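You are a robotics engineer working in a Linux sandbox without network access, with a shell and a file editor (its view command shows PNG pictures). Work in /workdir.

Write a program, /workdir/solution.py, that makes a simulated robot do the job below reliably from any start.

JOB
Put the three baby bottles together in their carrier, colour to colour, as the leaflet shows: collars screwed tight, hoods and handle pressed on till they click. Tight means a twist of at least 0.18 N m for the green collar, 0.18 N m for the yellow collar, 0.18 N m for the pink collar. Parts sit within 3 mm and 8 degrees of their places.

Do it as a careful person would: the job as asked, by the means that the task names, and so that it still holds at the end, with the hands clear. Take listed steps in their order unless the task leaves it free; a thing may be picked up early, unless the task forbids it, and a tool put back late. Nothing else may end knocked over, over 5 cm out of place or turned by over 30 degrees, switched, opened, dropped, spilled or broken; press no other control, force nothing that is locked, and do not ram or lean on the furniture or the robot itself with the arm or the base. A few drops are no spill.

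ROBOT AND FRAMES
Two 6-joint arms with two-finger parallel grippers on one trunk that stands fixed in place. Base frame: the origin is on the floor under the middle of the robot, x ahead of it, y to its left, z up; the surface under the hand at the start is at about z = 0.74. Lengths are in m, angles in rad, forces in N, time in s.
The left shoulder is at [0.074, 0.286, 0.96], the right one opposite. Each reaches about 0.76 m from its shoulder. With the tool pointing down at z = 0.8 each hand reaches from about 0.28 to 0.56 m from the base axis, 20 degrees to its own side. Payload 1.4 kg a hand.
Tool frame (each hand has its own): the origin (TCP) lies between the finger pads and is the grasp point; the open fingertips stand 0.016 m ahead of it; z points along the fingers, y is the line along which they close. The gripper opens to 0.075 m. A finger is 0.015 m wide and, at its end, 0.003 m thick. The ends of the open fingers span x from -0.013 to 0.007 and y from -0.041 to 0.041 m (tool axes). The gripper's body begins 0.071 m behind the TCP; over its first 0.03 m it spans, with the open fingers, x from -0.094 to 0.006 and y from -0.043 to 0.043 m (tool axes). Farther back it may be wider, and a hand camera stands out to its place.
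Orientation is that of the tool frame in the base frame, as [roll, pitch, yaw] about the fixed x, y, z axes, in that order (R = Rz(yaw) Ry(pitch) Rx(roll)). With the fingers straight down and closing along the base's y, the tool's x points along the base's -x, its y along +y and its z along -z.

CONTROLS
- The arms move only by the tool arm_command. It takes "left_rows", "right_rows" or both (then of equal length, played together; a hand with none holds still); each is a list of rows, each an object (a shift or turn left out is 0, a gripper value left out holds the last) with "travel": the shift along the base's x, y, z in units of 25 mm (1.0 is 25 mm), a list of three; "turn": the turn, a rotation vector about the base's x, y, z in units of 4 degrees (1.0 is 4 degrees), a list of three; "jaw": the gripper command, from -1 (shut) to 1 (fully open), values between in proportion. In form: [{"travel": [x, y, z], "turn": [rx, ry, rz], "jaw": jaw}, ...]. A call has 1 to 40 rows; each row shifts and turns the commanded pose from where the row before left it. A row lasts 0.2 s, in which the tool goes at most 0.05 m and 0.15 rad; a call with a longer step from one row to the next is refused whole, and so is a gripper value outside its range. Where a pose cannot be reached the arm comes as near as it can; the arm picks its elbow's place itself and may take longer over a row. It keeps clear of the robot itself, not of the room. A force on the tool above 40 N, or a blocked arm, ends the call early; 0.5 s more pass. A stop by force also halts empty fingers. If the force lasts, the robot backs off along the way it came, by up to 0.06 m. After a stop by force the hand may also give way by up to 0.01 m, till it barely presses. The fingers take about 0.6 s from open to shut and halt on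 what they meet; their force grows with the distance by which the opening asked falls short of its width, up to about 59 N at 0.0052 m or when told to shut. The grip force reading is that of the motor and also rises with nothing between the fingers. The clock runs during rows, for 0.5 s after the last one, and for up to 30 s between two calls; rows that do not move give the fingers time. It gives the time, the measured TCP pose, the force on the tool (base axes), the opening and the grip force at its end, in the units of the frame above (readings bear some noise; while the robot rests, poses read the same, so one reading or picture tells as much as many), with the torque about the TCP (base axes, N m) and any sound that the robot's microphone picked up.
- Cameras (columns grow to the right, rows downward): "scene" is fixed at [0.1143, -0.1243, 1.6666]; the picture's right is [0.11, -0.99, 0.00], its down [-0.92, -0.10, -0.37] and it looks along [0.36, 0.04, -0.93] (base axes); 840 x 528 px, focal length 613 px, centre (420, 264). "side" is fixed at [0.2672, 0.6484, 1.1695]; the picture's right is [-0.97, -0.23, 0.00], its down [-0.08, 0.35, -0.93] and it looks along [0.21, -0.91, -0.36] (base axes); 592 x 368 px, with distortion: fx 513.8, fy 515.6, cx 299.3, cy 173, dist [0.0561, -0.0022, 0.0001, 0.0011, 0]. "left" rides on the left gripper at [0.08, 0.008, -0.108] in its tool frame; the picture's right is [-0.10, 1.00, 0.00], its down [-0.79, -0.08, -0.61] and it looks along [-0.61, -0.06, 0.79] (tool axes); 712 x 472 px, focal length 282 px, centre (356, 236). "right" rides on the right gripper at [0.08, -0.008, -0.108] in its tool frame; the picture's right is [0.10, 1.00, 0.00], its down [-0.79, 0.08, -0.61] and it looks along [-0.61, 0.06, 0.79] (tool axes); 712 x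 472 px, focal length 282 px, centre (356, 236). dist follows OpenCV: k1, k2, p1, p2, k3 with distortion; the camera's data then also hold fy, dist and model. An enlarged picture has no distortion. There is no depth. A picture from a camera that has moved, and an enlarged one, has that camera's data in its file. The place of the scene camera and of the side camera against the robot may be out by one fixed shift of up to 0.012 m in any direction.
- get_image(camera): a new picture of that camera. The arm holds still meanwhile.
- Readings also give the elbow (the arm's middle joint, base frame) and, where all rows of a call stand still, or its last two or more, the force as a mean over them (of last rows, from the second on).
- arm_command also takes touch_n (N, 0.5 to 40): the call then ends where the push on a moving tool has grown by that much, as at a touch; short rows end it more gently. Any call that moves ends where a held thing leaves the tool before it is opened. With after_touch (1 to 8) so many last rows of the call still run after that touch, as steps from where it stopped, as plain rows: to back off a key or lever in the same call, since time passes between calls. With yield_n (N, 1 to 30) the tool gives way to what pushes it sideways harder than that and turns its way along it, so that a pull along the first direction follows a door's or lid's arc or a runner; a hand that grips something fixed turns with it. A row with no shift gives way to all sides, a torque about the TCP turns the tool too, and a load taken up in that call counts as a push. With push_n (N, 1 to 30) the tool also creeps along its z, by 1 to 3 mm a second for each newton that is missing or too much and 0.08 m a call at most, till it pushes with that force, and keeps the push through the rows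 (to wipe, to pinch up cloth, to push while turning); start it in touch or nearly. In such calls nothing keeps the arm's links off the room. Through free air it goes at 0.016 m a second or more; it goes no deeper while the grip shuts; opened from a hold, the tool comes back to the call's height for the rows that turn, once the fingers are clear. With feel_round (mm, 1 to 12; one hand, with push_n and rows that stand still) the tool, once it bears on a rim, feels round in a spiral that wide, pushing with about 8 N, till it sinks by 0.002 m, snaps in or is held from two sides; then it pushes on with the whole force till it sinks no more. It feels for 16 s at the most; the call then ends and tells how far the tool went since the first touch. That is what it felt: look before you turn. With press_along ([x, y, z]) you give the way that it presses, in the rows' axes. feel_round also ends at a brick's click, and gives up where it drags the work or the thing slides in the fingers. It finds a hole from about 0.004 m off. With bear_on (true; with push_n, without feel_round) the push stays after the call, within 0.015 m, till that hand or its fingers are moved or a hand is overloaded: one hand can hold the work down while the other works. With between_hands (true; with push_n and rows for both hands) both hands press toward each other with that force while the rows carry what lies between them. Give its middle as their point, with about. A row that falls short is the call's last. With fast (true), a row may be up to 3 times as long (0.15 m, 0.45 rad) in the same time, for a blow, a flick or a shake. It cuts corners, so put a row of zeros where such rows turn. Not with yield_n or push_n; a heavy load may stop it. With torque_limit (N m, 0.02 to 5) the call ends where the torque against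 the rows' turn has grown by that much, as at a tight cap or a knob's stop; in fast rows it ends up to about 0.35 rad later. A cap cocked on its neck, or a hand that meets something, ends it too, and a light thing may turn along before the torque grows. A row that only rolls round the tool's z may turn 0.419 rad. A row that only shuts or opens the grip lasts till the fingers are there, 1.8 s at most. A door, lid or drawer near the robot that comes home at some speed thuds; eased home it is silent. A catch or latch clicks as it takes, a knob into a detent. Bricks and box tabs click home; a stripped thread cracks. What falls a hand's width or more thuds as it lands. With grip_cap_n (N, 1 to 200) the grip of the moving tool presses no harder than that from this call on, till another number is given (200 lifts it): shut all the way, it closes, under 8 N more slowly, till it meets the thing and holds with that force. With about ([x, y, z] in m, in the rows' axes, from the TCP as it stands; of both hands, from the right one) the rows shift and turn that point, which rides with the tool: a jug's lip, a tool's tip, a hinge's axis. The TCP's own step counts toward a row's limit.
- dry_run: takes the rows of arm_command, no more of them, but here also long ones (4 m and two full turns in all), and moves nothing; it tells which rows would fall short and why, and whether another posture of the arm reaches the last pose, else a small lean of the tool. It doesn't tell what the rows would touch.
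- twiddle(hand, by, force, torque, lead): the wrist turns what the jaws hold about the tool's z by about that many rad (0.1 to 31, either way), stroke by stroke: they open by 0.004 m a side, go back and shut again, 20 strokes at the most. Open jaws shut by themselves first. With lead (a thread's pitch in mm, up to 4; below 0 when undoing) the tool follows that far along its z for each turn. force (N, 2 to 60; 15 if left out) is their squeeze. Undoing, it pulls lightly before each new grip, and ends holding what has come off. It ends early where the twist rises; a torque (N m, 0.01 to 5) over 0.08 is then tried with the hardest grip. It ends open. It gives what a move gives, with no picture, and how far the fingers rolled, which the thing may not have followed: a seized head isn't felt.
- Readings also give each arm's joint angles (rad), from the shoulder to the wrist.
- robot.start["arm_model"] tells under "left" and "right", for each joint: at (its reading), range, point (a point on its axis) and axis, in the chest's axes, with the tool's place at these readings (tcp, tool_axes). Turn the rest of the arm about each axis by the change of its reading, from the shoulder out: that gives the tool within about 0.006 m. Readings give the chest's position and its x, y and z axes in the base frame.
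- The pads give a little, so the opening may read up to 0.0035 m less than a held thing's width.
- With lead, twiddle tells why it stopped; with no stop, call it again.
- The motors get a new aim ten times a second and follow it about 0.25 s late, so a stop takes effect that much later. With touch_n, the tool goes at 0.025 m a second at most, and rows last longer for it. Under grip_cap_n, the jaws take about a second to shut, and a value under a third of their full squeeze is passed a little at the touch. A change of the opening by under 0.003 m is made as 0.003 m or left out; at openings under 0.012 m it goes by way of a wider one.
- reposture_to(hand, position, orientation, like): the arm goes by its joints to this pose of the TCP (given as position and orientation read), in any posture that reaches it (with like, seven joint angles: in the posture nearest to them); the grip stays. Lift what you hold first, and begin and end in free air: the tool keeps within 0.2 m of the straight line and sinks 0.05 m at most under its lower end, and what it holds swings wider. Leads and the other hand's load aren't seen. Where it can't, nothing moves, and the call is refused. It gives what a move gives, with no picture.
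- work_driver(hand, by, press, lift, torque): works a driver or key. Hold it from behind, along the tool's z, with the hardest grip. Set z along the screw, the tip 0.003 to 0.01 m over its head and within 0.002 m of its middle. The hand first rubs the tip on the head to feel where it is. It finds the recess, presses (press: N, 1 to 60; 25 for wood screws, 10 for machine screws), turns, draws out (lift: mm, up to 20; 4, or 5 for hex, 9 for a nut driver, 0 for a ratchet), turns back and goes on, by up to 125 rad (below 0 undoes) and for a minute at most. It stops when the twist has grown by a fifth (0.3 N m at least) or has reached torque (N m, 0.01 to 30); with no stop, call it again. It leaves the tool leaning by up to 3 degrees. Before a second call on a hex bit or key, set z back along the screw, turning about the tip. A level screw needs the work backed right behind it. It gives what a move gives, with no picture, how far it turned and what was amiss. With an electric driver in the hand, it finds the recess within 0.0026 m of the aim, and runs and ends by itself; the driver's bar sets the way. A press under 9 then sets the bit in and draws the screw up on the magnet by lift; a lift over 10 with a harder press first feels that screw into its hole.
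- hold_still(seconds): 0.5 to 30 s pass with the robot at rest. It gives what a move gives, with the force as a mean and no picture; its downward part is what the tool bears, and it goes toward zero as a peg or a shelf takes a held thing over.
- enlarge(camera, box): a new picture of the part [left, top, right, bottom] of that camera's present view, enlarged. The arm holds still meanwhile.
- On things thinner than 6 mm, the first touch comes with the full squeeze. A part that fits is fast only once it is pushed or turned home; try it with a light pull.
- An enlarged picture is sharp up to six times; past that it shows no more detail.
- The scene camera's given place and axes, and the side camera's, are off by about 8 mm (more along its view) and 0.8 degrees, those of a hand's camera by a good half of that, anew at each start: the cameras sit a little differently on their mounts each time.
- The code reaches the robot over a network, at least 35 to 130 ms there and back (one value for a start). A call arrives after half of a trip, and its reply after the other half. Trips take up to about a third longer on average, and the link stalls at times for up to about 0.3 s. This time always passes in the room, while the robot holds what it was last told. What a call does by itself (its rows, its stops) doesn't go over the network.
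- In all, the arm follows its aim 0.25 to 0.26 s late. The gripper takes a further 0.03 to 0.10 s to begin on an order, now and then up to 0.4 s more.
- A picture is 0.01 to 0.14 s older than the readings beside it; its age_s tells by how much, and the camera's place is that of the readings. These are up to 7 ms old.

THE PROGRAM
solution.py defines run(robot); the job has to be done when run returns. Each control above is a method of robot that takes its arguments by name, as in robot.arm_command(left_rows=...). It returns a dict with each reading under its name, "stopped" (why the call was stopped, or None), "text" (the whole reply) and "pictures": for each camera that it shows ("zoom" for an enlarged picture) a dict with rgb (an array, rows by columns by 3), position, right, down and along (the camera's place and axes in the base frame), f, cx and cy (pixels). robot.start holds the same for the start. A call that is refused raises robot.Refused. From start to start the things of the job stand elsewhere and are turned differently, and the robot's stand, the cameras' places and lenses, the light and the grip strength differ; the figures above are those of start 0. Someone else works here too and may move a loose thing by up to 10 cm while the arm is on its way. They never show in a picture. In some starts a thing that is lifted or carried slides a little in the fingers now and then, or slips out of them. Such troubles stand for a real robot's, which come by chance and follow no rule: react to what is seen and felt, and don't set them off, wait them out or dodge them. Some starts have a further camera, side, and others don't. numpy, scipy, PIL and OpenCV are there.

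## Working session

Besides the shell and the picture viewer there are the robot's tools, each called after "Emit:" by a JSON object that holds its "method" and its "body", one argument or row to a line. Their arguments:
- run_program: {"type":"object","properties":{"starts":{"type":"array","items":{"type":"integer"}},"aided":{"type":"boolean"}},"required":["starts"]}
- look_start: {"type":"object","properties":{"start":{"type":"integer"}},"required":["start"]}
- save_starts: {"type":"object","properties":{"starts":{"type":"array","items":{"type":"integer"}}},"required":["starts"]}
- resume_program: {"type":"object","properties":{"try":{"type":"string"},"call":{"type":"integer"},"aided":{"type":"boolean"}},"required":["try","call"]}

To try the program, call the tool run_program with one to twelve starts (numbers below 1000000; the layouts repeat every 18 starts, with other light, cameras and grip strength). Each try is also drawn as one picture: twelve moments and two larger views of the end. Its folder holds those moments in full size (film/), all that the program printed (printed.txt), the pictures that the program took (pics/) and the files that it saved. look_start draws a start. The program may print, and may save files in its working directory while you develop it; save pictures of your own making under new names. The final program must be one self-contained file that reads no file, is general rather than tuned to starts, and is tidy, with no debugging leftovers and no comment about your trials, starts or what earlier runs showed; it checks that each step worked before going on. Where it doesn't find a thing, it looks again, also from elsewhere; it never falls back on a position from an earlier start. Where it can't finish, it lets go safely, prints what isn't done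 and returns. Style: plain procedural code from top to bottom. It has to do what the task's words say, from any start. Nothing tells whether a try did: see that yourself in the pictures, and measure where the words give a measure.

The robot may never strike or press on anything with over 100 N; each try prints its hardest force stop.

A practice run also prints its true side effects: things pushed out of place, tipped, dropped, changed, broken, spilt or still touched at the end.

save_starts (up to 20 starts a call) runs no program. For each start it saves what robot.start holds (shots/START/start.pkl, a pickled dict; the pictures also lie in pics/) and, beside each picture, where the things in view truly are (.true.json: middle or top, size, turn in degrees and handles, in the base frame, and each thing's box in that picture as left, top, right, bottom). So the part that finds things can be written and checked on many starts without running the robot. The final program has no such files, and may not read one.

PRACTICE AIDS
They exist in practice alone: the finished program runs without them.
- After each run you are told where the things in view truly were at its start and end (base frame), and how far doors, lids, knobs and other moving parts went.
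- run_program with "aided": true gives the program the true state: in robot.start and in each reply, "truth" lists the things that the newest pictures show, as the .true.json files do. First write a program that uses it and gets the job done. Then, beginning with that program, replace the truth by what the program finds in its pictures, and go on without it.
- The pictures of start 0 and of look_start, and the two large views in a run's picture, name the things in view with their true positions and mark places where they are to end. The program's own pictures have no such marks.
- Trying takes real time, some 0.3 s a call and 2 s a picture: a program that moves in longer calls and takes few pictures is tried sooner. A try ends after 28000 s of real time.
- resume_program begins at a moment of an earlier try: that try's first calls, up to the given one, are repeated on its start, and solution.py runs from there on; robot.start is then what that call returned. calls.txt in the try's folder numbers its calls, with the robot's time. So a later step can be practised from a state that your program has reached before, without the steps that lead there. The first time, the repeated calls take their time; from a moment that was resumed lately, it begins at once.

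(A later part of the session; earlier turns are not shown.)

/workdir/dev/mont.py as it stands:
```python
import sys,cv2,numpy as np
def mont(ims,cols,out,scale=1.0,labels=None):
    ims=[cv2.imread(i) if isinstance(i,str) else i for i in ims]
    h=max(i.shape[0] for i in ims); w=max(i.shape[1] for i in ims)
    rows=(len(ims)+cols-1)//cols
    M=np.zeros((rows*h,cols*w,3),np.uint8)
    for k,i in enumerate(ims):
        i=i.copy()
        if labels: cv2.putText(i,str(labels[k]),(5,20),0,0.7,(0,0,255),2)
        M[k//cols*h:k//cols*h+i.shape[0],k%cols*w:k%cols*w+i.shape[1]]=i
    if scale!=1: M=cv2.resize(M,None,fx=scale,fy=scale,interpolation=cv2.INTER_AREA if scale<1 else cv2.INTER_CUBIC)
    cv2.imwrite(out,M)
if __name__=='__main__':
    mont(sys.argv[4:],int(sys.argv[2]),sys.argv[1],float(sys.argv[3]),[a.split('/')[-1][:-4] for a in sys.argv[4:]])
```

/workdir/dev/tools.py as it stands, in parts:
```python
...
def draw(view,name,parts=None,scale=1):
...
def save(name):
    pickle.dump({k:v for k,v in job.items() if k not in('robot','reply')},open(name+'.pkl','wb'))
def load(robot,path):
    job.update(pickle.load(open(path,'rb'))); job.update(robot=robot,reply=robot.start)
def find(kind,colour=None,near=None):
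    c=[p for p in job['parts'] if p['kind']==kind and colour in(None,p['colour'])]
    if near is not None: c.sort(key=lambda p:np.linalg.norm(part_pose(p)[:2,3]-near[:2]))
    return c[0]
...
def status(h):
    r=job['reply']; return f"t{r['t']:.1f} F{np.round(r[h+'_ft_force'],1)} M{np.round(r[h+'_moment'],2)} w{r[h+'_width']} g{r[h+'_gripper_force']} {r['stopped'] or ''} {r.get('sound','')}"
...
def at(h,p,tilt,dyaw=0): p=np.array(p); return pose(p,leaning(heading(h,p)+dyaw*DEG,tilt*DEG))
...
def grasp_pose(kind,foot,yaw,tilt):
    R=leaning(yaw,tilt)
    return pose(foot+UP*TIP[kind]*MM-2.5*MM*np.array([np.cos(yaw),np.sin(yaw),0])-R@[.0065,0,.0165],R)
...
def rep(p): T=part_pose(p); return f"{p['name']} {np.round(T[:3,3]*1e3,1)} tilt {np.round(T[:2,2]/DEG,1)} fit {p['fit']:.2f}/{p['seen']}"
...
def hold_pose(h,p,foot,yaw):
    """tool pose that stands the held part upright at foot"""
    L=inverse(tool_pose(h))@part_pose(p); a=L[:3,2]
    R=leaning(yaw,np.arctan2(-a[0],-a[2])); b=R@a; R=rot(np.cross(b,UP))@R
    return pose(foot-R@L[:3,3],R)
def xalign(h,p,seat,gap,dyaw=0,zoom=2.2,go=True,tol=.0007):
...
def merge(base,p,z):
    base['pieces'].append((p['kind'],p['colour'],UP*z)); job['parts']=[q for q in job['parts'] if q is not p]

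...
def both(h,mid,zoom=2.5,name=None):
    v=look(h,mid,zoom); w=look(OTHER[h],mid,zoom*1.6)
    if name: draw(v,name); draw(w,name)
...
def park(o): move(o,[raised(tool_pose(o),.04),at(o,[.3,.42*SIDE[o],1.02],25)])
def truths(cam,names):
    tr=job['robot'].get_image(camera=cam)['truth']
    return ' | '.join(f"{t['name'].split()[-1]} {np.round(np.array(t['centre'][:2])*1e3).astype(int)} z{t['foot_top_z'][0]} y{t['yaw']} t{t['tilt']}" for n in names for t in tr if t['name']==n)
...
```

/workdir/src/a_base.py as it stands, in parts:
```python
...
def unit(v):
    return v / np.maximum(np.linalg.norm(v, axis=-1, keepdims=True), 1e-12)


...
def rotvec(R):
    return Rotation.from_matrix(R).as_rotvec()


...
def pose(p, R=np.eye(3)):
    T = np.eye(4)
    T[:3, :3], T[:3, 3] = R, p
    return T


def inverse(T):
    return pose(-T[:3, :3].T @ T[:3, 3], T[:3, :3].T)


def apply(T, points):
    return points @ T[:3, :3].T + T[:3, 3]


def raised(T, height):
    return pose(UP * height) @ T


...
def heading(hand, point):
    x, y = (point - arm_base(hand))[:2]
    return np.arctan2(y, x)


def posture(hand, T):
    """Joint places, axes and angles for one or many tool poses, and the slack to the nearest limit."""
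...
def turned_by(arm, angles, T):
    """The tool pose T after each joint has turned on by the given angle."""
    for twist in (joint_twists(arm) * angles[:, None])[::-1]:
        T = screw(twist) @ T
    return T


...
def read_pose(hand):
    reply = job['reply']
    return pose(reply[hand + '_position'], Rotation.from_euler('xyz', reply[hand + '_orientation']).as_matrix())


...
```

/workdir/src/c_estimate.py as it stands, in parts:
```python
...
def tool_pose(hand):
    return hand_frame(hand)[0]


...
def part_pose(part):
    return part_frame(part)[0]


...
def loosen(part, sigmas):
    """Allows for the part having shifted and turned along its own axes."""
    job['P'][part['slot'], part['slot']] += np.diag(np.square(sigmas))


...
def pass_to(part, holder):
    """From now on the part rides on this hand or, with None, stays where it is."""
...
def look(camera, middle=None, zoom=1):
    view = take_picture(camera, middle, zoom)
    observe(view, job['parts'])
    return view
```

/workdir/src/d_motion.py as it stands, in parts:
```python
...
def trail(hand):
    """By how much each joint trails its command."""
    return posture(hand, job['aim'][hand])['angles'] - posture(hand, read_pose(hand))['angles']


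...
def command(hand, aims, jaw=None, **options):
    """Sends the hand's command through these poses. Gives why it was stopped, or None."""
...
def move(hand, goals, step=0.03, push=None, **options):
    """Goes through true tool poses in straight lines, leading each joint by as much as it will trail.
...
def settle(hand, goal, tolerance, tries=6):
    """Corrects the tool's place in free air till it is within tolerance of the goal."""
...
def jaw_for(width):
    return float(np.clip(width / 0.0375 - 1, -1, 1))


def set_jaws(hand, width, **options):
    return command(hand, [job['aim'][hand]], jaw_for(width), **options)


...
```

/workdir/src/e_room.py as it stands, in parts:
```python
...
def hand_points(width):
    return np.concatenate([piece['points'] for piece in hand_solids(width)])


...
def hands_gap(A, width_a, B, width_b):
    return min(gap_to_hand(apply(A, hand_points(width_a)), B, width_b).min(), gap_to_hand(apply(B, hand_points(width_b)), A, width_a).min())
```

```bash
cd /workdir; cat dev/tools.py; cat solution.py; cat m.sh; cat dev/lay.py
```

```text
import sys,pickle,time; sys.path.insert(0,'/workdir/src'); sys.path.insert(0,'/workdir/dev')
from e_room import *
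np.set_printoptions(precision=2,suppress=True,linewidth=200)
def truth_parts(truth):
    out=[]
    for t in truth:
        w=t['name'].split(); kind={'insert':'vent'}.get(w[-1],w[-1])
        if kind not in SHAPES and kind!='carrier': continue
        c={'vent':'blue','teat':'amber','carrier':'white'}.get(kind,w[0])
        out.append((kind,c,pose([t['centre'][0],t['centre'][1],t['foot_top_z'][0]],rot(UP*t['yaw']*DEG) if kind=='carrier' else np.eye(3)),t))
    return out
def from_truth(truth,s=0.001):
    for kind,c,T,t in truth_parts(truth):
        job['parts'].append(add_part(kind,c,T,[s,s,.0002,.001,.001,.01 if kind=='carrier' else 0]))
def draw(view,name,parts=None,scale=1):
    im=np.ascontiguousarray((view['rgb'][:,:,::-1]*255).astype(np.uint8))
    if scale!=1: im=cv2.resize(im,None,fx=scale,fy=scale,interpolation=cv2.INTER_CUBIC)
    fr=all_frames(); view['T']=camera_frame(view['camera'],fr)[0]; pcs=solids(fr)
    for p in parts or job['parts']:
        T=part_frame(p,fr)[0]; u=None
        for c,e in visible_edges(view,p,fr,pcs):
            U=project(view,apply(T,e['points']))[0]
            for u in U: cv2.circle(im,tuple(int(t) for t in((u+.5)*scale-.5)*8),7,(0,0,255) if p['fit']>.5 else (255,255,0),-1,cv2.LINE_AA,3)
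        if u is not None: cv2.putText(im,f"{p['fit']:.2f}",tuple(int(t) for t in U.mean(0)*scale),0,.45,(255,255,255),1,cv2.LINE_AA)
    job['n']=job.get('n',0)+1
    cv2.putText(im,f"{job['n']} {name}",(4,14),0,.5,(255,0,255),1,cv2.LINE_AA)
    cv2.imwrite(f"v{job['n']:03d}.jpg",im,[1,88])
    if view['f']>400 and view['camera']!='scene': keep(view,f"{job['n']:03d}")
def save(name):
    pickle.dump({k:v for k,v in job.items() if k not in('robot','reply')},open(name+'.pkl','wb'))
def load(robot,path):
    job.update(pickle.load(open(path,'rb'))); job.update(robot=robot,reply=robot.start)
def find(kind,colour=None,near=None):
    c=[p for p in job['parts'] if p['kind']==kind and colour in(None,p['colour'])]
    if near is not None: c.sort(key=lambda p:np.linalg.norm(part_pose(p)[:2,3]-near[:2]))
    return c[0]
def truth_now(kind,near,cam='scene'):
    tr=[t for t in truth_parts(job['robot'].get_image(camera=cam)['truth']) if t[0]==kind]
    t=min(tr,key=lambda t:np.linalg.norm(t[2][:3,3]-near))[3]
    return {k:t[k] for k in('name','centre','yaw','tilt','foot_top_z')}
def status(h):
    r=job['reply']; return f"t{r['t']:.1f} F{np.round(r[h+'_ft_force'],1)} M{np.round(r[h+'_moment'],2)} w{r[h+'_width']} g{r[h+'_gripper_force']} {r['stopped'] or ''} {r.get('sound','')}"
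def calibrate(hand):
    f=add_part('fingers','black',np.eye(4),np.zeros(6),hand)
    v=take_picture(hand,tool_pose(hand)[:3,3],2); observe(v,[f]); draw(v,'fingers',[f]); print(hand,'eye',job['x'][job['mount slot'][hand]]*1e3,f['fit'])
def at(h,p,tilt,dyaw=0): p=np.array(p); return pose(p,leaning(heading(h,p)+dyaw*DEG,tilt*DEG))
TIP={'bottle':62,'vent':6,'teat':5,'collar':2.5,'hood':3,'handle':110}
def grasp_pose(kind,foot,yaw,tilt):
    R=leaning(yaw,tilt)
    return pose(foot+UP*TIP[kind]*MM-2.5*MM*np.array([np.cos(yaw),np.sin(yaw),0])-R@[.0065,0,.0165],R)
def transit(h,goal,z=1.0,**k):
    A=tool_pose(h); move(h,[raised(A,z-A[2,3]),raised(goal,z-goal[2,3]),goal],**k)
def rep(p): T=part_pose(p); return f"{p['name']} {np.round(T[:3,3]*1e3,1)} tilt {np.round(T[:2,2]/DEG,1)} fit {p['fit']:.2f}/{p['seen']}"
def xpick(h,p,tilt=35,dyaw=0,force=20):
    foot=part_pose(p)[:3,3]; yaw=heading(h,foot)+dyaw*DEG; k=p['kind']
    g=lambda: grasp_pose(k,part_pose(p)[:3,3],yaw,tilt*DEG)
    up=SHAPES[k]['height']-TIP[k]*MM+.015
    transit(h,raised(g(),up),jaw=jaw_for(2*SHAPES[k]['radius']+.018)); draw(look(h),'hover')
    settle(h,raised(g(),up),.002,2); move(h,[raised(g(),.006)],.01); draw(look(h,foot+UP*.02,1.6),'near'); settle(h,g(),.0015,3)
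    print('grasp miss',(g()-tool_pose(h))[:3,3]*1e3,status(h))
    set_jaws(h,0,grip_cap_n=force); print('shut',status(h))
    loosen(p,[.0015,.0015,.0003,.02,.02,0]); pass_to(p,h)
    move(h,[raised(tool_pose(h),.025)],.01); loosen(p,[.0005,.0005,.0005,.02,.02,0])
    draw(look(h,part_pose(p)[:3,3]+UP*SHAPES[k]['height']/2,1.6 if k=='bottle' else 2.5),'held'); print('held',rep(p),'in tool',(inverse(tool_pose(h))@part_pose(p))[:3,3]*1e3,status(h))
def hold_pose(h,p,foot,yaw):
    """tool pose that stands the held part upright at foot"""
    L=inverse(tool_pose(h))@part_pose(p); a=L[:3,2]
    R=leaning(yaw,np.arctan2(-a[0],-a[2])); b=R@a; R=rot(np.cross(b,UP))@R
    return pose(foot-R@L[:3,3],R)
def xalign(h,p,seat,gap,dyaw=0,zoom=2.2,go=True,tol=.0007):
    yaw=heading(h,seat())+dyaw*DEG
    g=lambda d: hold_pose(h,p,seat()+UP*d,yaw)
    if go:
        transit(h,g(gap+.012)); loosen(p,[.0005,.0005,.0005,.01,.01,0]); draw(look(h,seat()+UP*(gap+.01),1.4),'over')
    for i in range(7):
        move(h,[g(gap)],.01); v=look(h,seat()+UP*(gap+.005),zoom); m=(part_pose(p)[:3,3]-seat()-UP*gap)*1e3; print('  off',m,part_pose(p)[:2,2]/DEG)
        if np.linalg.norm(m[:2])<tol*1e3 and abs(m[2])<2: break
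    draw(v,'aligned'); return g
def xrelease(h,p,w=None):
    pass_to(p,None); set_jaws(h,w or opening(h)+.012); loosen(p,[.001,.001,.003,.03,.03,0])
    T=tool_pose(h); move(h,[raised(T,.02)],.01); draw(look(h,part_pose(p)[:3,3],2.2),'released'); print('released',rep(p),truth_now(p['kind'],part_pose(p)[:3,3],h))
def keep(view,name):
    job.setdefault('kept',[]); d={k:v for k,v in job.items() if k not in('robot','kept','log')}; d['reply']={k:v for k,v in job['reply'].items() if k not in('pictures','truth')}
    v={k:view[k] for k in('camera','f','centre','T')}; v['rgb']=(view['rgb']*255).round().astype(np.uint8)
    pickle.dump((v,d),open(f"k_{name}.pkl",'wb'))
def unkeep(path):
    v,d=pickle.load(open(path,'rb')); job.clear(); job.update(d); v['rgb']=v['rgb'].astype(np.float32)/255; return v

def torques(h):
    r=job['reply']; T=read_pose(h); a=posture(h,T); J=np.c_[np.cross(a['axes'],T[:3,3]-a['points']),a['axes']]
    return J@np.r_[r[h+'_ft_force'],r[h+'_moment']]
def merge(base,p,z):
    base['pieces'].append((p['kind'],p['colour'],UP*z)); job['parts']=[q for q in job['parts'] if q is not p]

def xinsert(h,p,base,seat,engage,dyaw=0,force=3,zoom=2.5,done=.0015,go=True):
    g=xalign(h,p,seat,engage+.003,dyaw,zoom,go=go,tol=.001)
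    for i in range(6):
        d=(part_pose(p)[:3,3]-seat())[2]
        move(h,[g(max(d-.005,0))],.004,push=pressing(seat(),force)); loosen(p,[.0003,.0003,.0005,.02,.02,0]); loosen(base,[.0003,.0003,.0002,.01,.01,0])
        job['P'][job['arm slot'][h],job['arm slot'][h]]+=np.diag(np.r_[np.zeros(12),np.full(6,.002),np.zeros(6)]**2)
        v=look(h,seat()+UP*.012,zoom); m=part_pose(p)[:3,3]-seat(); print('  in',m*1e3,rep(p),rep(base),status(h)); draw(v,'in')
        if m[2]<done: break
    return g
def xrelease(h,p,w=None,up=.02):
    move(h,[tool_pose(h)]); pass_to(p,None); set_jaws(h,w or opening(h)+.012); loosen(p,[.001,.001,.003,.03,.03,0])
    T=tool_pose(h); move(h,[raised(T,up)],.01); draw(look(h,part_pose(p)[:3,3],2.2),'released'); print('released',rep(p),truth_now(p['kind'],part_pose(p)[:3,3],h))

def shaken(h,s=.002):
    job['P'][job['arm slot'][h],job['arm slot'][h]]+=np.diag(np.r_[np.zeros(12),np.full(6,s),np.zeros(6)]**2)
def stand(p,z):
    T,J=part_frame(p); A=adjoint(pose(-T[:3,3]))@J
    measure(A[2:5],np.r_[z-T[2,3],np.cross(T[:3,2],UP)[:2]],[.0002,.002,.002])
def xins(h,p,base,seat,engage,depths,dyaw=0,zoom=2.5,go=True):
    g=xalign(h,p,seat,engage+.003,dyaw,zoom,go=go,tol=.0008)
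    for d in depths:
        move(h,[g(d)],.005); loosen(p,[.0003,.0003,.0005,.01,.01,0]); loosen(base,[.0005,.0005,0,.005*(base['kind']!='carrier'),.005*(base['kind']!='carrier'),.005*(base['kind']=='carrier')])
        v=look(h,seat()+UP*.012,zoom); m=part_pose(p)[:3,3]-seat(); print('  in',m*1e3,rep(p),rep(base),status(h)); draw(v,'in')
    return g

def helper(o,top,dist=.17,up=.09,tilt=25):
    yaw=heading(o,top); move(o,[pose(top-dist*np.array([np.cos(yaw),np.sin(yaw),0])+UP*up,leaning(yaw,tilt*DEG))],jaw=1)
def both(h,mid,zoom=2.5,name=None):
    v=look(h,mid,zoom); w=look(OTHER[h],mid,zoom*1.6)
    if name: draw(v,name); draw(w,name)
def xdrop(h,p,base,seat,engage,dyaw=0,zoom=2.5,go=True,tol=.0006):
    yaw=heading(h,seat())+dyaw*DEG
    g=lambda d: hold_pose(h,p,seat()+UP*d,yaw)
    if go:
        transit(h,g(engage+.014)); loosen(p,[.0005,.0005,.0005,.01,.01,0]); both(h,seat()+UP*(engage+.01),1.5,'over')
    for i in range(10):
        creep(h,g(engage+.0018)); both(h,seat()+UP*(engage+.004),zoom); m=(part_pose(p)[:3,3]-seat()-UP*engage)*1e3; print('  off',m,part_pose(p)[:2,2]/DEG,'%.2f %.2f'%(p['fit'],base['fit']))
        if np.linalg.norm(m[:2])<tol*1e3 and m[2]<3: break
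    both(h,seat()+UP*(engage+.004),zoom,'aligned')
    pass_to(p,None); set_jaws(h,opening(h)+.012); put_at(p,pose(seat()+UP*.002),[.0015,.0015,.003,.05,.05,0])
    both(h,seat()+UP*(engage+.004),zoom,'dropped'); print('dropped',(part_pose(p)[:3,3]-seat())*1e3,rep(p),truth_now(p['kind'],part_pose(p)[:3,3],h))
    return g
def park(o): move(o,[raised(tool_pose(o),.04),at(o,[.3,.42*SIDE[o],1.02],25)])
def truths(cam,names):
    tr=job['robot'].get_image(camera=cam)['truth']
    return ' | '.join(f"{t['name'].split()[-1]} {np.round(np.array(t['centre'][:2])*1e3).astype(int)} z{t['foot_top_z'][0]} y{t['yaw']} t{t['tilt']}" for n in names for t in tr if t['name']==n)
def about(p,a): return pose(p)@pose(np.zeros(3),rot(UP*a))@pose(-p)
def dry(h,Gs):
    rows=[];A=job['aim'][h]
    for G in Gs: rows.append({'travel':((G[:3,3]-A[:3,3])/.025).tolist(),'turn':(rotvec(G[:3,:3]@A[:3,:3].T)/(4*DEG)).tolist()}); A=G
    return job['robot'].dry_run(**{h+'_rows':rows})
def gp(foot,tip,yaw,tilt,depth=-2.5):
    R=leaning(yaw*DEG,tilt*DEG)
    return pose(foot+UP*tip*MM+depth*MM*np.array([np.cos(yaw*DEG),np.sin(yaw*DEG),0])-R@[.0065,0,.0165],R)
import sys; sys.path.insert(0,'/workdir/dev')
from tools import *
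def run(robot):
    load(robot,'/workdir/runs/025_start14/s6_5.pkl'); job['n']=500
    h='left'; b=find('bottle','green'); c=find('collar','green'); names=['green collar','green baby bottle','bottle carrier']
    o='right'; car=find('carrier'); prev=-40
    for k,(F,M) in enumerate(((20,.3),(20,.6),(20,.9),(26,.9),(14,.6))):
        for p in (c,b,car,find('bottle','pink'),find('bottle','yellow')): loosen(p,[.003,.003,0,0,0,.01*(p is car)])
        both(h,part_pose(c)[:3,3],1.5)
        foot=part_pose(c)[:3,3]; y0=heading(h,foot)
        G=lambda a: grasp_pose('collar',part_pose(c)[:3,3]-UP*.002,y0+a*DEG,25*DEG)
        move(h,[G(a) for a in range(prev,41,10)],jaw=jaw_for(.06)); both(h,foot+UP*.01,2.5); settle(h,G(40),.0015,3); prev=10
        set_jaws(h,0,grip_cap_n=200); T=tool_pose(h); foot=part_pose(c)[:3,3]
        ax=np.array([1.,0,0]); base=foot-UP*.102
        Ln=pose(base)@pose(np.zeros(3),rot(ax*4.7*DEG))@pose(-base); Ln[2,3]+=.0015
        pt=apply(Ln,foot); w=pressing(pt,F)+np.r_[0,0,0,ax*M]
        move(h,[T],push=pressing(foot,8)); move(h,[Ln@T],.004,push=w*.5); move(h,[Ln@T],push=w)
        print('F',F,M,status(h),truths(o,names))
        ms=[]
        for a0 in range(0,30,3):
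            move(h,[Ln@about(foot,-(a0+3)*DEG)@T],push=w); r=job['reply']
            ms.append((r[h+'_moment']+np.cross(tool_pose(h)[:3,3]-pt,r[h+'_ft_force']))@Ln[:3,2])
        print('  Mz',np.array(ms),'%.3f'%np.mean(ms[3:]),status(h),truths(o,names))
        draw(look(o,foot-UP*.04,2),'lean')
        move(h,[about(foot,-30*DEG)@T],.004,push=pressing(foot,8)); move(h,[about(foot,-30*DEG)@T])
        set_jaws(h,.06)
#!/bin/bash
# m.sh run cols scale n1 n2 ... : montage of debug pictures
r=$1; c=$2; s=$3; shift 3; f=""
for n in "$@"; do f="$f $(ls runs/$r/v$(printf %03d $n).jpg)"; done
python3 -c "
import sys; sys.path.insert(0,'dev')
from mont import mont
mont(sys.argv[1:],$c,'view/a.png',$s)" $f
from tools import *
import json,glob
def layout(n):
    seen={}
    for f in glob.glob(f'/workdir/shots/{n}/pics/*.true.json'):
        d=json.load(open(f)); d=d if isinstance(d,list) else d.get('things',d.get('truth'))
        for t in d: seen[(t['name'],tuple(t.get('centre',t.get('middle'))))]=t
    return list(seen.values())
if __name__=='__main__':
    for n in range(18):
        L=layout(n); P=truth_parts(L); car=[p for p in P if p[0]=='carrier'][0][2]
        R=np.array([apply(car,r) for r in RING_AT.values()])
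        print(n,len(L),np.round(car[:2,3],2),round(np.degrees(np.arctan2(car[1,0],car[0,0]))),'L',np.linalg.norm((R-arm_base('left'))[:,:2],axis=1),'R',np.linalg.norm((R-arm_base('right'))[:,:2],axis=1),[np.round(t['centre'][:2],2) for t in L if 'handle' in t['name']])
```

View /workdir/start0/pics/000_scene.png

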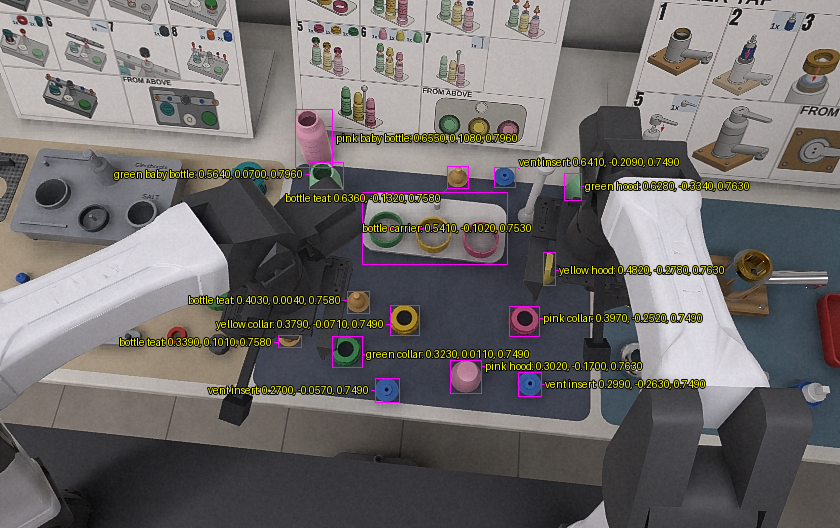

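```bash
cd /workdir; python3 dev/lay.py; cat runs/029_start14/printed.txt | tail -30; ls runs; ls shots; ls pics | head -50
```

```text
0 16 [ 0.54 -0.1 ] -91 L [0.57 0.61 0.66] R [0.54 0.5  0.48] []
1 16 [ 0.57 -0.08] -99 L [0.59 0.62 0.66] R [0.58 0.54 0.5 ] []
2 16 [ 0.58 -0.  ] -90 L [0.55 0.59 0.63] R [0.63 0.58 0.55] []
3 16 [0.62 0.05] -91 L [0.57 0.6  0.63] R [0.69 0.64 0.61] []
4 16 [ 0.48 -0.  ] -90 L [0.46 0.51 0.55] R [0.55 0.5  0.46] []
5 16 [0.49 0.12] -88 L [0.42 0.45 0.48] R [0.64 0.58 0.53] []
6 16 [ 0.61 -0.12] -91 L [0.64 0.68 0.73] R [0.59 0.56 0.54] []
7 16 [ 0.48 -0.05] -88 L [0.49 0.54 0.59] R [0.51 0.47 0.44] []
8 16 [ 0.53 -0.  ] -90 L [0.51 0.55 0.59] R [0.59 0.54 0.5 ] []
9 16 [ 0.58 -0.04] -89 L [0.56 0.6  0.65] R [0.6  0.56 0.53] []
10 16 [ 0.58 -0.01] -88 L [0.55 0.59 0.64] R [0.62 0.58 0.55] []
11 16 [0.53 0.04] -90 L [0.49 0.52 0.56] R [0.62 0.57 0.53] []
12 16 [0.53 0.1 ] -90 L [0.47 0.5  0.53] R [0.65 0.6  0.55] []
13 16 [0.58 0.06] 92 L [0.63 0.59 0.56] R [0.61 0.65 0.69] []
14 16 [0.48 0.04] -90 L [0.44 0.48 0.52] R [0.58 0.53 0.48] []
15 16 [ 0.55 -0.14] -94 L [0.6  0.64 0.69] R [0.54 0.5  0.48] []
16 16 [ 0.49 -0.03] -89 L [0.48 0.52 0.58] R [0.53 0.49 0.45] []
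17 16 [ 0.58 -0.06] -90 L [0.58 0.62 0.66] R [0.6  0.56 0.53] []
F 20 0.3 t540.2 F[-2.2  2.7 16.8] M[-0.26 -0.25 -0.03] w0.0439 g50.3   collar [458 113] z0.846 y60.0 t5 | bottle [458 118] z0.745 y-16.0 t5 | carrier [478  46] z0.74 y-89.0 t0
  Mz [0.15 0.12 0.16 0.23 0.18 0.15 0.22 0.22 0.17 0.22] 0.199 t548.0 F[ 0.9 -1.4 15.7] M[-0.15 -0.16  0.21] w0.0439 g49.8   collar [458 114] z0.846 y31.0 t5 | bottle [458 119] z0.745 y-45.0 t5 | carrier [478  47] z0.74 y-89.0 t0
F 20 0.6 t560.3 F[ 4.4 -4.1 16.5] M[-0.22 -0.17 -0.02] w0.0435 g50.2   collar [458 114] z0.846 y29.0 t5 | bottle [458 118] z0.745 y-46.0 t5 | carrier [478  47] z0.74 y-90.0 t0
  Mz [0.18 0.18 0.25 0.26 0.19 0.21 0.17 0.29 0.19 0.25] 0.221 t567.9 F[ 2.5 -2.2 16. ] M[-0.26 -0.16  0.24] w0.0435 g49.3   collar [458 114] z0.847 y0.0 t5 | bottle [458 119] z0.745 y-75.0 t5 | carrier [478  47] z0.74 y-90.0 t0
F 20 0.9 t581.4 F[ 2.8 -3.3 16.5] M[-0.29 -0.21  0.  ] w0.0437 g50.0   collar [458 113] z0.847 y0.0 t6 | bottle [458 118] z0.746 y-76.0 t6 | carrier [478  47] z0.74 y-90.0 t0
  Mz [0.13 0.2  0.12 0.15 0.29 0.24 0.27 0.31 0.24 0.22] 0.247 t589.2 F[ 2.4 -3.8 17.1] M[-0.28 -0.25  0.19] w0.0437 g50.3   collar [458 113] z0.846 y-29.0 t6 | bottle [458 118] z0.746 y-105.0 t6 | carrier [478  47] z0.74 y-90.0 t0
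F 26 0.9 t602.8 F[ 0.5 -0.7 19.2] M[-0.42 -0.24 -0.01] w0.0439 g50.5   collar [458 114] z0.846 y-30.0 t5 | bottle [458 119] z0.745 y-106.0 t5 | carrier [478  47] z0.74 y-90.0 t0
  Mz [0.1  0.24 0.27 0.29 0.27 0.24 0.23 0.28 0.28 0.26] 0.264 t610.5 F[ 0.6 -3.7 22.6] M[-0.36 -0.19  0.23] w0.0439 g50.2   collar [457 114] z0.846 y-59.0 t6 | bottle [458 119] z0.745 y-135.0 t5 | carrier [478  48] z0.74 y-90.0 t0
F 14 0.6 t624.1 F[ 0.6  0.2 10.3] M[-0.21 -0.16  0.01] w0.0437 g49.8   collar [457 113] z0.846 y-59.0 t6 | bottle [457 119] z0.745 y-135.0 t6 | carrier [478  48] z0.74 y-90.0 t0
  Mz [0.13 0.14 0.16 0.17 0.14 0.2  0.16 0.19 0.15 0.18] 0.170 t631.8 F[ 1.4 -2.7 11.9] M[-0.15 -0.08  0.17] w0.0437 g49.7   collar [457 114] z0.847 y-89.0 t6 | bottle [458 119] z0.745 y-164.0 t6 | carrier [477  48] z0.74 y-90.0 t0
002_start2
003_start2
004_start8
005_start17
005_start2
006_start9
007_start14
008_start14
009_start14
010_start14
011_start14
012_start14
013_start14
014_start14
015_start14
016_start14
017_start14
018_start14
019_start14
020_start14
021_start14
022_start14
023_start14
024_start14
025_start14
026_start14
027_start0
028_start0
029_start14
0
1
10
11
12
13
14
15
16
17
2
3
4
5
6
7
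8
9
```

```bash
cd /workdir; cat > /tmp/arr.py <<'E'
import sys; sys.path.insert(0,'/workdir/dev')
from tools import *
rng=np.random.default_rng(0)
N=200000
for t1 in (25,35,45):
    G1=grasp_pose('collar',UP*.1015,0,t1*DEG)
    p=rng.uniform([.3,-.15,.95],[.55,.15,1.2],(N,3))
    R=Rotation.random(N,random_state=1).as_matrix()
    B=np.tile(np.eye(4),(N,1,1)); B[:,:3,:3]=R; B[:,:3,3]=p
    k=R[:,2,2]>0; B=B[k]
    T1=B@G1; a1=posture('left',T1)
    def sl(a): return np.minimum(np.minimum(a['angles']-JOINT_LOW,JOINT_HIGH-a['angles']).min(-1),(a['angles'][:,2]-.24-.5))
    s1=np.where(a1['slack']>0,sl(a1),-1); k=s1>.2; B=B[k]; s1=s1[k]; T1=T1[k]
    best=np.full(len(B),-1.); br=np.zeros(len(B))
    for roll in range(0,360,20):
        G2=pose(UP*.015,rot(UP*roll*DEG)); a2=posture('right',B@G2); s2=np.where(a2['slack']>0,sl(a2),-1)-abs(a2['angles'][:,5])*.1
        br=np.where(s2>best,roll,br); best=np.maximum(best,s2)
    s=np.minimum(s1,best)
    for lo,hi in((0,.3),(.3,.6),(.6,1)):
        m=np.flatnonzero((B[:,2,2]>lo)&(B[:,2,2]<=hi)); m=m[np.argsort(-s[m])[:2]]
        for i in m:
            T2=B[i]@pose(UP*.015,rot(UP*br[i]*DEG))
            print(t1,'s%.2f'%s[i],'foot',B[i,:3,3],'axis',B[i,:3,2],'L',posture('left',T1[i])['angles'],'R',posture('right',T2)['angles'],'low %.2f'%min(apply(T2,hand_points(.075))[:,2].min(),apply(T1[i],hand_points(.045))[:,2].min()),'gap %.3f'%hands_gap(T1[i],.045,T2,.075))
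E
python3 /tmp/arr.py
```

```text
25 s0.49 foot [ 0.34 -0.06  1.09] axis [0.2  0.97 0.1 ] L [-0.24 -0.05  2.03  0.23 -1.04 -1.43] R [ 0.36 -0.26  2.54 -0.9   1.   -0.2 ] low 0.97 gap 0.055
25 s0.49 foot [ 0.38 -0.04  1.14] axis [0.15 0.97 0.19] L [-0.17  0.14  1.44  0.97 -0.97 -1.34] R [ 0.38 -0.07  2.3  -1.03  1.01 -0.13] low 1.01 gap 0.059
25 s0.32 foot [0.32 0.06 1.2 ] axis [0.03 0.92 0.4 ] L [ 0.11 -0.17  1.39  1.15 -1.12 -0.52] R [ 0.69 -0.    2.18 -1.2   0.76  0.12] low 1.05 gap 0.061
25 s0.32 foot [ 0.31 -0.07  1.13] axis [0.36 0.87 0.33] L [-0.3   0.02  1.67  0.36 -1.22 -0.65] R [ 0.45 -0.45  2.69 -1.11  0.67  0.1 ] low 0.99 gap 0.061
25 s-0.19 foot [0.48 0.15 1.11] axis [-0.11  0.78  0.62] L [ 0.22  0.3   1.02  1.18 -1.07  0.06] R [ 0.59  1.31  0.71 -1.51  0.79  1.56] low 0.95 gap 0.058
25 s-1.00 foot [0.32 0.05 1.13] axis [-0.49  0.26  0.83] L [-1.01 -0.27  1.27  1.15  0.34 -0.07] R [ 0.81  1.19  1.25 -2.62  0.57 -1.48] low 0.91 gap 0.065
35 s0.58 foot [ 0.37 -0.08  1.16] axis [0.32 0.94 0.12] L [-0.29  0.13  1.45  0.68 -0.92 -1.37] R [ 0.3  -0.33  2.29 -0.59  0.93 -0.18] low 1.04 gap 0.055
35 s0.57 foot [ 0.33 -0.07  1.16] axis [0.29 0.96 0.04] L [-0.28 -0.12  1.89  0.29 -0.95 -1.49] R [ 0.4  -0.47  2.32 -0.35  0.88 -0.39] low 1.05 gap 0.055
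35 s0.47 foot [0.46 0.14 1.16] axis [0.01 0.95 0.3 ] L [ 0.31  0.19  1.22  1.05 -1.06 -0.75] R [ 0.64  0.59  1.47 -0.98  0.87  0.1 ] low 1.02 gap 0.063
35 s0.41 foot [0.46 0.07 1.19] axis [-0.06  0.95  0.31] L [ 0.14 -0.05  1.78 -0.2  -1.12 -1.02] R [ 0.49  0.49  1.53 -1.1   1.05  0.24] low 1.05 gap 0.069
35 s-0.50 foot [0.47 0.14 1.13] axis [-0.12  0.72  0.68] L [ 0.17  0.08  1.22  0.91 -0.86 -0.3 ] R [ 0.6   1.44  0.42 -1.44  0.73  1.78] low 0.97 gap 0.052
35 s-1.00 foot [0.48 0.07 0.99] axis [-0.71 -0.16  0.69] L [-0.74  0.02  1.6   0.86  0.04  1.41] R [ 0.68  1.72  0.24 -2.72  0.33 -2.47] low 0.82 gap 0.058
45 s0.66 foot [0.33 0.04 1.07] axis [0.09 1.   0.03] L [ 0.05 -0.41  2.28  0.47 -0.87 -1.4 ] R [ 0.65 -0.01  2.32 -0.78  0.84 -0.19] low 0.96 gap 0.063
45 s0.66 foot [ 0.34 -0.02  1.18] axis [0.18 0.96 0.2 ] L [-0.18 -0.38  1.94  0.29 -0.74 -1.3 ] R [ 0.51 -0.26  2.25 -0.72  0.86 -0.19] low 1.05 gap 0.070
45 s0.60 foot [ 0.35 -0.05  1.18] axis [0.36 0.88 0.31] L [-0.26 -0.06  1.54  0.51 -0.83 -1.08] R [ 0.47 -0.33  2.41 -0.91  0.67 -0.17] low 1.04 gap 0.070
45 s0.49 foot [0.33 0.02 1.18] axis [0.1  0.95 0.3 ] L [ 0.02 -0.49  2.32 -0.59 -1.04 -1.21] R [ 0.64 -0.15  2.27 -0.99  0.78 -0.11] low 1.05 gap 0.072
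45 s-0.16 foot [0.53 0.04 1.16] axis [0.02 0.79 0.62] L [-0.03  0.26  1.22  0.31 -0.91 -0.55] R [ 0.39  1.19  0.78 -1.5   0.81  1.95] low 1.00 gap 0.051
45 s-0.19 foot [0.42 0.14 1.18] axis [-0.13  0.76  0.64] L [ 0.08 -0.03  1.    1.27 -0.4  -0.85] R [ 0.65  1.05  0.99 -1.53  0.74  1.96] low 1.01 gap 0.064
```

```bash
cd /workdir; cat >> dev/tools.py <<'E'

def jpath(h,A,B,step=.09):
    a=posture(h,A); d=posture(h,B)['angles']-a['angles']; n=int(abs(d).max()/step)+1
    return [turned_by(a,d*s,A) for s in np.arange(1,n+1)/n]
E
cat > solution.py <<'E'
import sys; sys.path.insert(0,'/workdir/dev')
from tools import *
def run(robot):
    load(robot,'/workdir/runs/025_start14/s6_5.pkl'); job['n']=500
    h='left'; b=find('bottle','green'); c=find('collar','green'); names=['green collar','green baby bottle','bottle carrier']
    o='right'; car=find('carrier')
    print([(p['name'],len(p['pieces'])) for p in job['parts']])
    for p in (c,b,car): loosen(p,[.002,.002,0,0,0,.01*(p is car)])
    both(h,part_pose(c)[:3,3],1.5); print(truths(o,names))
    y0=heading(h,part_pose(c)[:3,3])
    G=lambda a,t: grasp_pose('collar',part_pose(c)[:3,3],y0+a*DEG,t*DEG)
    move(h,[G(a,25) for a in range(-40,1,10)]+[G(0,35)],jaw=jaw_for(.062)); both(h,part_pose(c)[:3,3]+UP*.01,2.5); settle(h,G(0,35),.0012,4)
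    set_jaws(h,0,grip_cap_n=200); print(status(h))
    merge(b,c,.1015); loosen(b,[.001,.001,0,.02,.02,0]); pass_to(b,h)
    park(o)
    move(h,[raised(tool_pose(h),.03)],.01); print('lifted',status(h)); move(h,[raised(tool_pose(h),.14)]); loosen(b,[.002,.002,.001,.02,.02,0])
    draw(look(h,apply(part_pose(b),UP*.06),1.5),'held'); print(rep(b))
    L=inverse(tool_pose(h))@part_pose(b)
    ax=unit(np.array([.15,.97,.2])); foot=np.array([.38,-.05,1.08])
    def best(hand,f):
        Ts=[f(a*DEG) for a in range(0,360,5)]; A=posture(hand,np.array(Ts))['angles']
        return Ts,A
    B0=pose(foot,rot(unit(np.cross(UP,ax))*np.arccos(ax[2])))
    Ts,A=best(h,lambda a:B0@pose(np.zeros(3),rot(UP*a))@inverse(L)); s=np.minimum(A-JOINT_LOW,JOINT_HIGH-A).min(1); T1=Ts[s.argmax()]; print(A[s.argmax()])
    print(move(h,jpath(h,tool_pose(h),T1)),status(h)); loosen(b,[.002,.002,.001,.02,.02,0])
    draw(look(h,apply(part_pose(b),UP*.06),1.5),'station')
    Ts,A=best(o,lambda a:part_pose(b)@pose(UP*.012,rot(UP*a))); i=abs(A[:,5]+.3).argmin(); print(A[i]); roll=i*5*DEG
    g=lambda d: part_pose(b)@pose(UP*(.012-d),rot(UP*roll))
    print(move(o,jpath(o,tool_pose(o),g(.08)),jaw=1),status(o)); draw(look(o),'pre'); draw(look('scene',foot+ax*.05,3),'pre')
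    move(o,[g(.04)],.01); draw(look(o,apply(part_pose(b),UP*.03),1.5),'pre'); move(o,[g(0)],.01); draw(look(o,apply(part_pose(b),UP*.03),1.5),'at'); settle(o,g(0),.002,3)
    print('miss',(inverse(g(0))@tool_pose(o))[:3,3]*1e3,rotvec((inverse(g(0))@tool_pose(o))[:3,:3])/DEG,status(h),status(o))
    set_jaws(o,0,grip_cap_n=200); print('shut',status(h),status(o)); draw(look('scene',foot+ax*.05,3),'both'); save('s7'); print('saved',job['reply']['t'])
    r0=posture(o,read_pose(o))['angles'][5]
    for k in range(16):
        command(o,[job['aim'][o]@pose(np.zeros(3),rot(UP*.008))]); r=job['reply']
        print(k,'roll %.1f lag %.3f'%((posture(o,read_pose(o))['angles'][5]-r0)/DEG,trail(o)[5]),'Mz %.3f'%(np.array(r[o+'_moment'])@read_pose(o)[:3,2]),'Ml %.3f'%(np.array(r[h+'_moment'])@part_pose(b)[:3,2]),r.get('sound',''),r['stopped'])
        if np.array(r[o+'_moment'])@read_pose(o)[:3,2]<-.42: break
    print(truths('scene',names))
    command(o,[job['aim'][o]@pose(np.zeros(3),rot(-UP*trail(o)[5]))]); set_jaws(o,.075); move(o,[g(.08)],.02); move(o,jpath(o,tool_pose(o),at(o,[.3,-.42,1.02],25)))
    loosen(b,[.003,.003,.001,.04,.04,0]); draw(look(h,apply(part_pose(b),UP*.06),1.5),'after'); print('in tool',(inverse(L)@inverse(tool_pose(h))@part_pose(b))[:3,2:]*[1/DEG,1e3])
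    seat=lambda: apply(part_pose(car),RING_AT['green'])
    move(h,jpath(h,tool_pose(h),hold_pose(h,b,seat()+UP*.16,y0)))
    g=xalign(h,b,seat,.026,zoom=1.6,tol=.0012)
    move(h,[g(.002)],.005); print(status(h)); pass_to(b,None); set_jaws(h,.062); move(h,[raised(tool_pose(h),.06)],.01); print(truths(h,names)); save('s8')
E
```

```text
(no output)
```

Emit:
{"method": "resume_program", "body": {
  "try": "025_start14",
  "call": 567,
  "aided": true
}}

```text
start 14: the program ran to its end; ended at 593 s after 54 calls; force stops 0; side effects: none; picture: runs/030_start14/film.png
truly, at the start (base frame, m): bottle carrier middle [0.482, 0.045, 0.753], turned -90.0 degrees; green baby bottle middle [0.507, 0.219, 0.796], turned -77.0 degrees; vent insert middle [0.314, 0.021, 0.749], turned 17.0 degrees; bottle teat middle [0.299, 0.11, 0.758], turned 38.0 degrees; yellow baby bottle middle [0.42, 0.273, 0.796], turned -113.0 degrees; vent insert middle [0.217, 0.057, 0.749], turned 160.0 degrees; bottle teat middle [0.285, 0.287, 0.758], turned 87.0 degrees; pink baby bottle middle [0.295, 0.196, 0.796], turned -144.0 degrees; vent insert middle [0.414, -0.161, 0.749], turned -56.0 degrees; bottle teat middle [0.38, 0.104, 0.758], turned 17.0 degrees; green collar middle [0.366, -0.057, 0.749], turned 76.0 degrees; green hood middle [0.51, -0.124, 0.763], turned 103.0 degrees; yellow collar middle [0.376, 0.173, 0.749], turned 90.0 degrees; yellow hood middle [0.306, -0.174, 0.763], turned 180.0 degrees; pink collar middle [0.584, 0.127, 0.749], turned 86.0 degrees; pink hood middle [0.279, -0.042, 0.763], turned -74.0 degrees
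truly, at the end (base frame, m): bottle carrier middle [0.477, 0.047, 0.753], turned -89.0 degrees; green baby bottle middle [0.4, 0.101, 0.778], turned -107.0 degrees; bottle teat middle [0.458, 0.045, 0.877], turned 44.0 degrees; yellow baby bottle middle [0.458, 0.046, 0.803], turned -130.0 degrees; vent insert middle [0.217, 0.057, 0.749], turned 160.0 degrees; bottle teat middle [0.285, 0.287, 0.758], turned 87.0 degrees; pink baby bottle middle [0.458, -0.03, 0.803], turned -134.0 degrees; vent insert middle [0.414, -0.161, 0.749], turned -56.0 degrees; bottle teat middle [0.329, 0.119, 0.756], turned 154.0 degrees; green collar middle [0.349, 0.113, 0.762], turned 176.0 degrees; green hood middle [0.51, -0.124, 0.763], turned 103.0 degrees; yellow collar middle [0.376, 0.173, 0.749], turned 90.0 degrees; yellow hood middle [0.306, -0.174, 0.763], turned 180.0 degrees; pink collar middle [0.584, 0.127, 0.749], turned 86.0 degrees; pink hood middle [0.279, -0.042, 0.763], turned -74.0 degrees; carrier handle middle [0.527, -0.202, 0.828], turned -128.0 degrees
[('white carrier', 4), ('green bottle', 3), ('yellow bottle', 3), ('amber teat', 1), ('pink bottle', 1), ('blue vent', 1), ('green collar', 1), ('green hood', 1), ('yellow collar', 1), ('yellow hood', 1), ('pink collar', 1), ('pink hood', 1), ('white handle', 1)]
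collar [457 123] z0.849 y60.0 t0 | bottle [457 123] z0.747 y-16.0 t0 | carrier [478  47] z0.74 y-90.0 t0
t534.5 F[ 2.4 -1.   0.8] M[-0.02  0.06 -0.04] w0.0437 g50.3  
lifted t539.0 F[ 0.1 -0.3 -5.3] M[-0.03 -0.09  0.  ] w0.0437 g50.0  
green bottle [456.1 124.1 912.6] tilt [ 0.2 -0.4] fit 0.68/460
[-0.23 -0.12  2.09  0.04 -0.81 -1.31]
None t544.9 F[ 3.4 -1.8  1.5] M[0.08 0.08 0.03] w0.0437 g50.4  
[ 0.33  0.09  2.49 -1.46  1.07 -0.31]
SHORT ['right hand out of reach, approached as far as the arm can: row 31 (row 31: joint 4 at its end (1 is at the shoulder); short by 0.015 m and 0.087 rad)']
out of reach t552.2 F[ 1.1 -1.7  0.6] M[ 0.07  0.05 -0.02] w0.075 g0.0  
SHORT ['right hand out of reach, approached as far as the arm can: row 4 (row 4: joint 4 at its end (1 is at the shoulder); short by 0.01 m and 0.052 rad)']
miss [-0.99 -0.97 -0.22] [-0.13  0.06 -0.28] t558.0 F[ 2.5 -0.8  0.3] M[0.09 0.01 0.04] w0.0437 g49.6   t558.0 F[-4.9 -2.8  1.6] M[-0.08 -0.02  0.13] w0.075 g0.2  
shut t559.7 F[ 2.2 -0.6  0.8] M[0.15 0.06 0.  ] w0.0437 g49.8   t559.7 F[-1.2 -1.3 -0.6] M[-0.14 -0.07  0.02] w0.0467 g49.8  
saved 559.7
0 roll -0.0 lag 0.013 Mz -0.117 Ml 0.054  None
1 roll 0.1 lag 0.021 Mz -0.205 Ml 0.067  None
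2 roll 0.2 lag 0.028 Mz -0.264 Ml 0.073  None
3 roll 0.2 lag 0.036 Mz -0.321 Ml 0.105  None
4 roll 0.2 lag 0.045 Mz -0.460 Ml 0.102  None
collar [398  57] z1.073 y117.0 t78 | bottle [391   3] z1.046 y-2.0 t78 | carrier [477  47] z0.74 y-89.0 t0
SHORT ['right hand out of reach, approached as far as the arm can: row 2 (row 2: joint 4 at its end (1 is at the shoulder); short by 0.012 m and 0.017 rad)']
in tool [[-0.38  0.04]
 [ 0.14  0.03]
 [57.29  0.63]]
  off [ 0.42 -1.97  1.1 ] [-0.06 -0.18]
  off [-1.26 -1.19 -0.69] [ 0.24 -0.22]
  off [-1.59 -0.92 -2.71] [ 0.14 -0.06]
  off [-1.09 -0.28 -2.54] [ 0.17 -0.07]
  off [-1.06 -0.91 -1.49] [0.17 0.04]
  off [-0.5   0.24 -0.19] [0.19 0.06]
t589.4 F[-1.7  0.   6.8] M[0.15 0.2  0.02] w0.0437 g50.0  
collar [349 113] z0.736 y176.0 t107 | bottle [400 101] z0.734 y-107.0 t107 | carrier [477  47] z0.74 y-89.0 t0
```

View /workdir/runs/030_start14/film.png

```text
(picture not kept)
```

```bash
cd /workdir; ls runs/030_start14; ./m.sh 030_start14 3 0.7 501 502 503 504 505 506 507 508 509 510 511; tail -25 runs/030_start14/calls.txt | cut -c1-200
```

```text
calls.txt
film
film.png
k_501.pkl
k_502.pkl
k_505.pkl
k_506.pkl
k_508.pkl
k_510.pkl
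pics
printed.txt
s7.pkl
s8.pkl
solution.py
v501.jpg
v502.jpg
v503.jpg
v504.jpg
v505.jpg
v506.jpg
v507.jpg
v508.jpg
v509.jpg
v510.jpg
597 564.0 s get_image
598 564.8 s arm_command
599 565.8 s arm_command
600 566.7 s arm_command
601 573.3 s arm_command
602 573.4 s enlarge
603 577.7 s arm_command
604 579.5 s arm_command
605 579.5 s enlarge
606 581.0 s arm_command
607 581.1 s enlarge
608 582.3 s arm_command
609 582.4 s enlarge
610 583.6 s arm_command
611 583.6 s enlarge
612 584.9 s arm_command
613 585.0 s enlarge
614 586.1 s arm_command
615 586.1 s enlarge
616 587.3 s arm_command
617 587.4 s enlarge
618 589.4 s arm_command
619 590.8 s arm_command
620 592.7 s arm_command
621 592.8 s get_imagels: cannot access 'runs/030_start14/v511.jpg': No such file or directory
```

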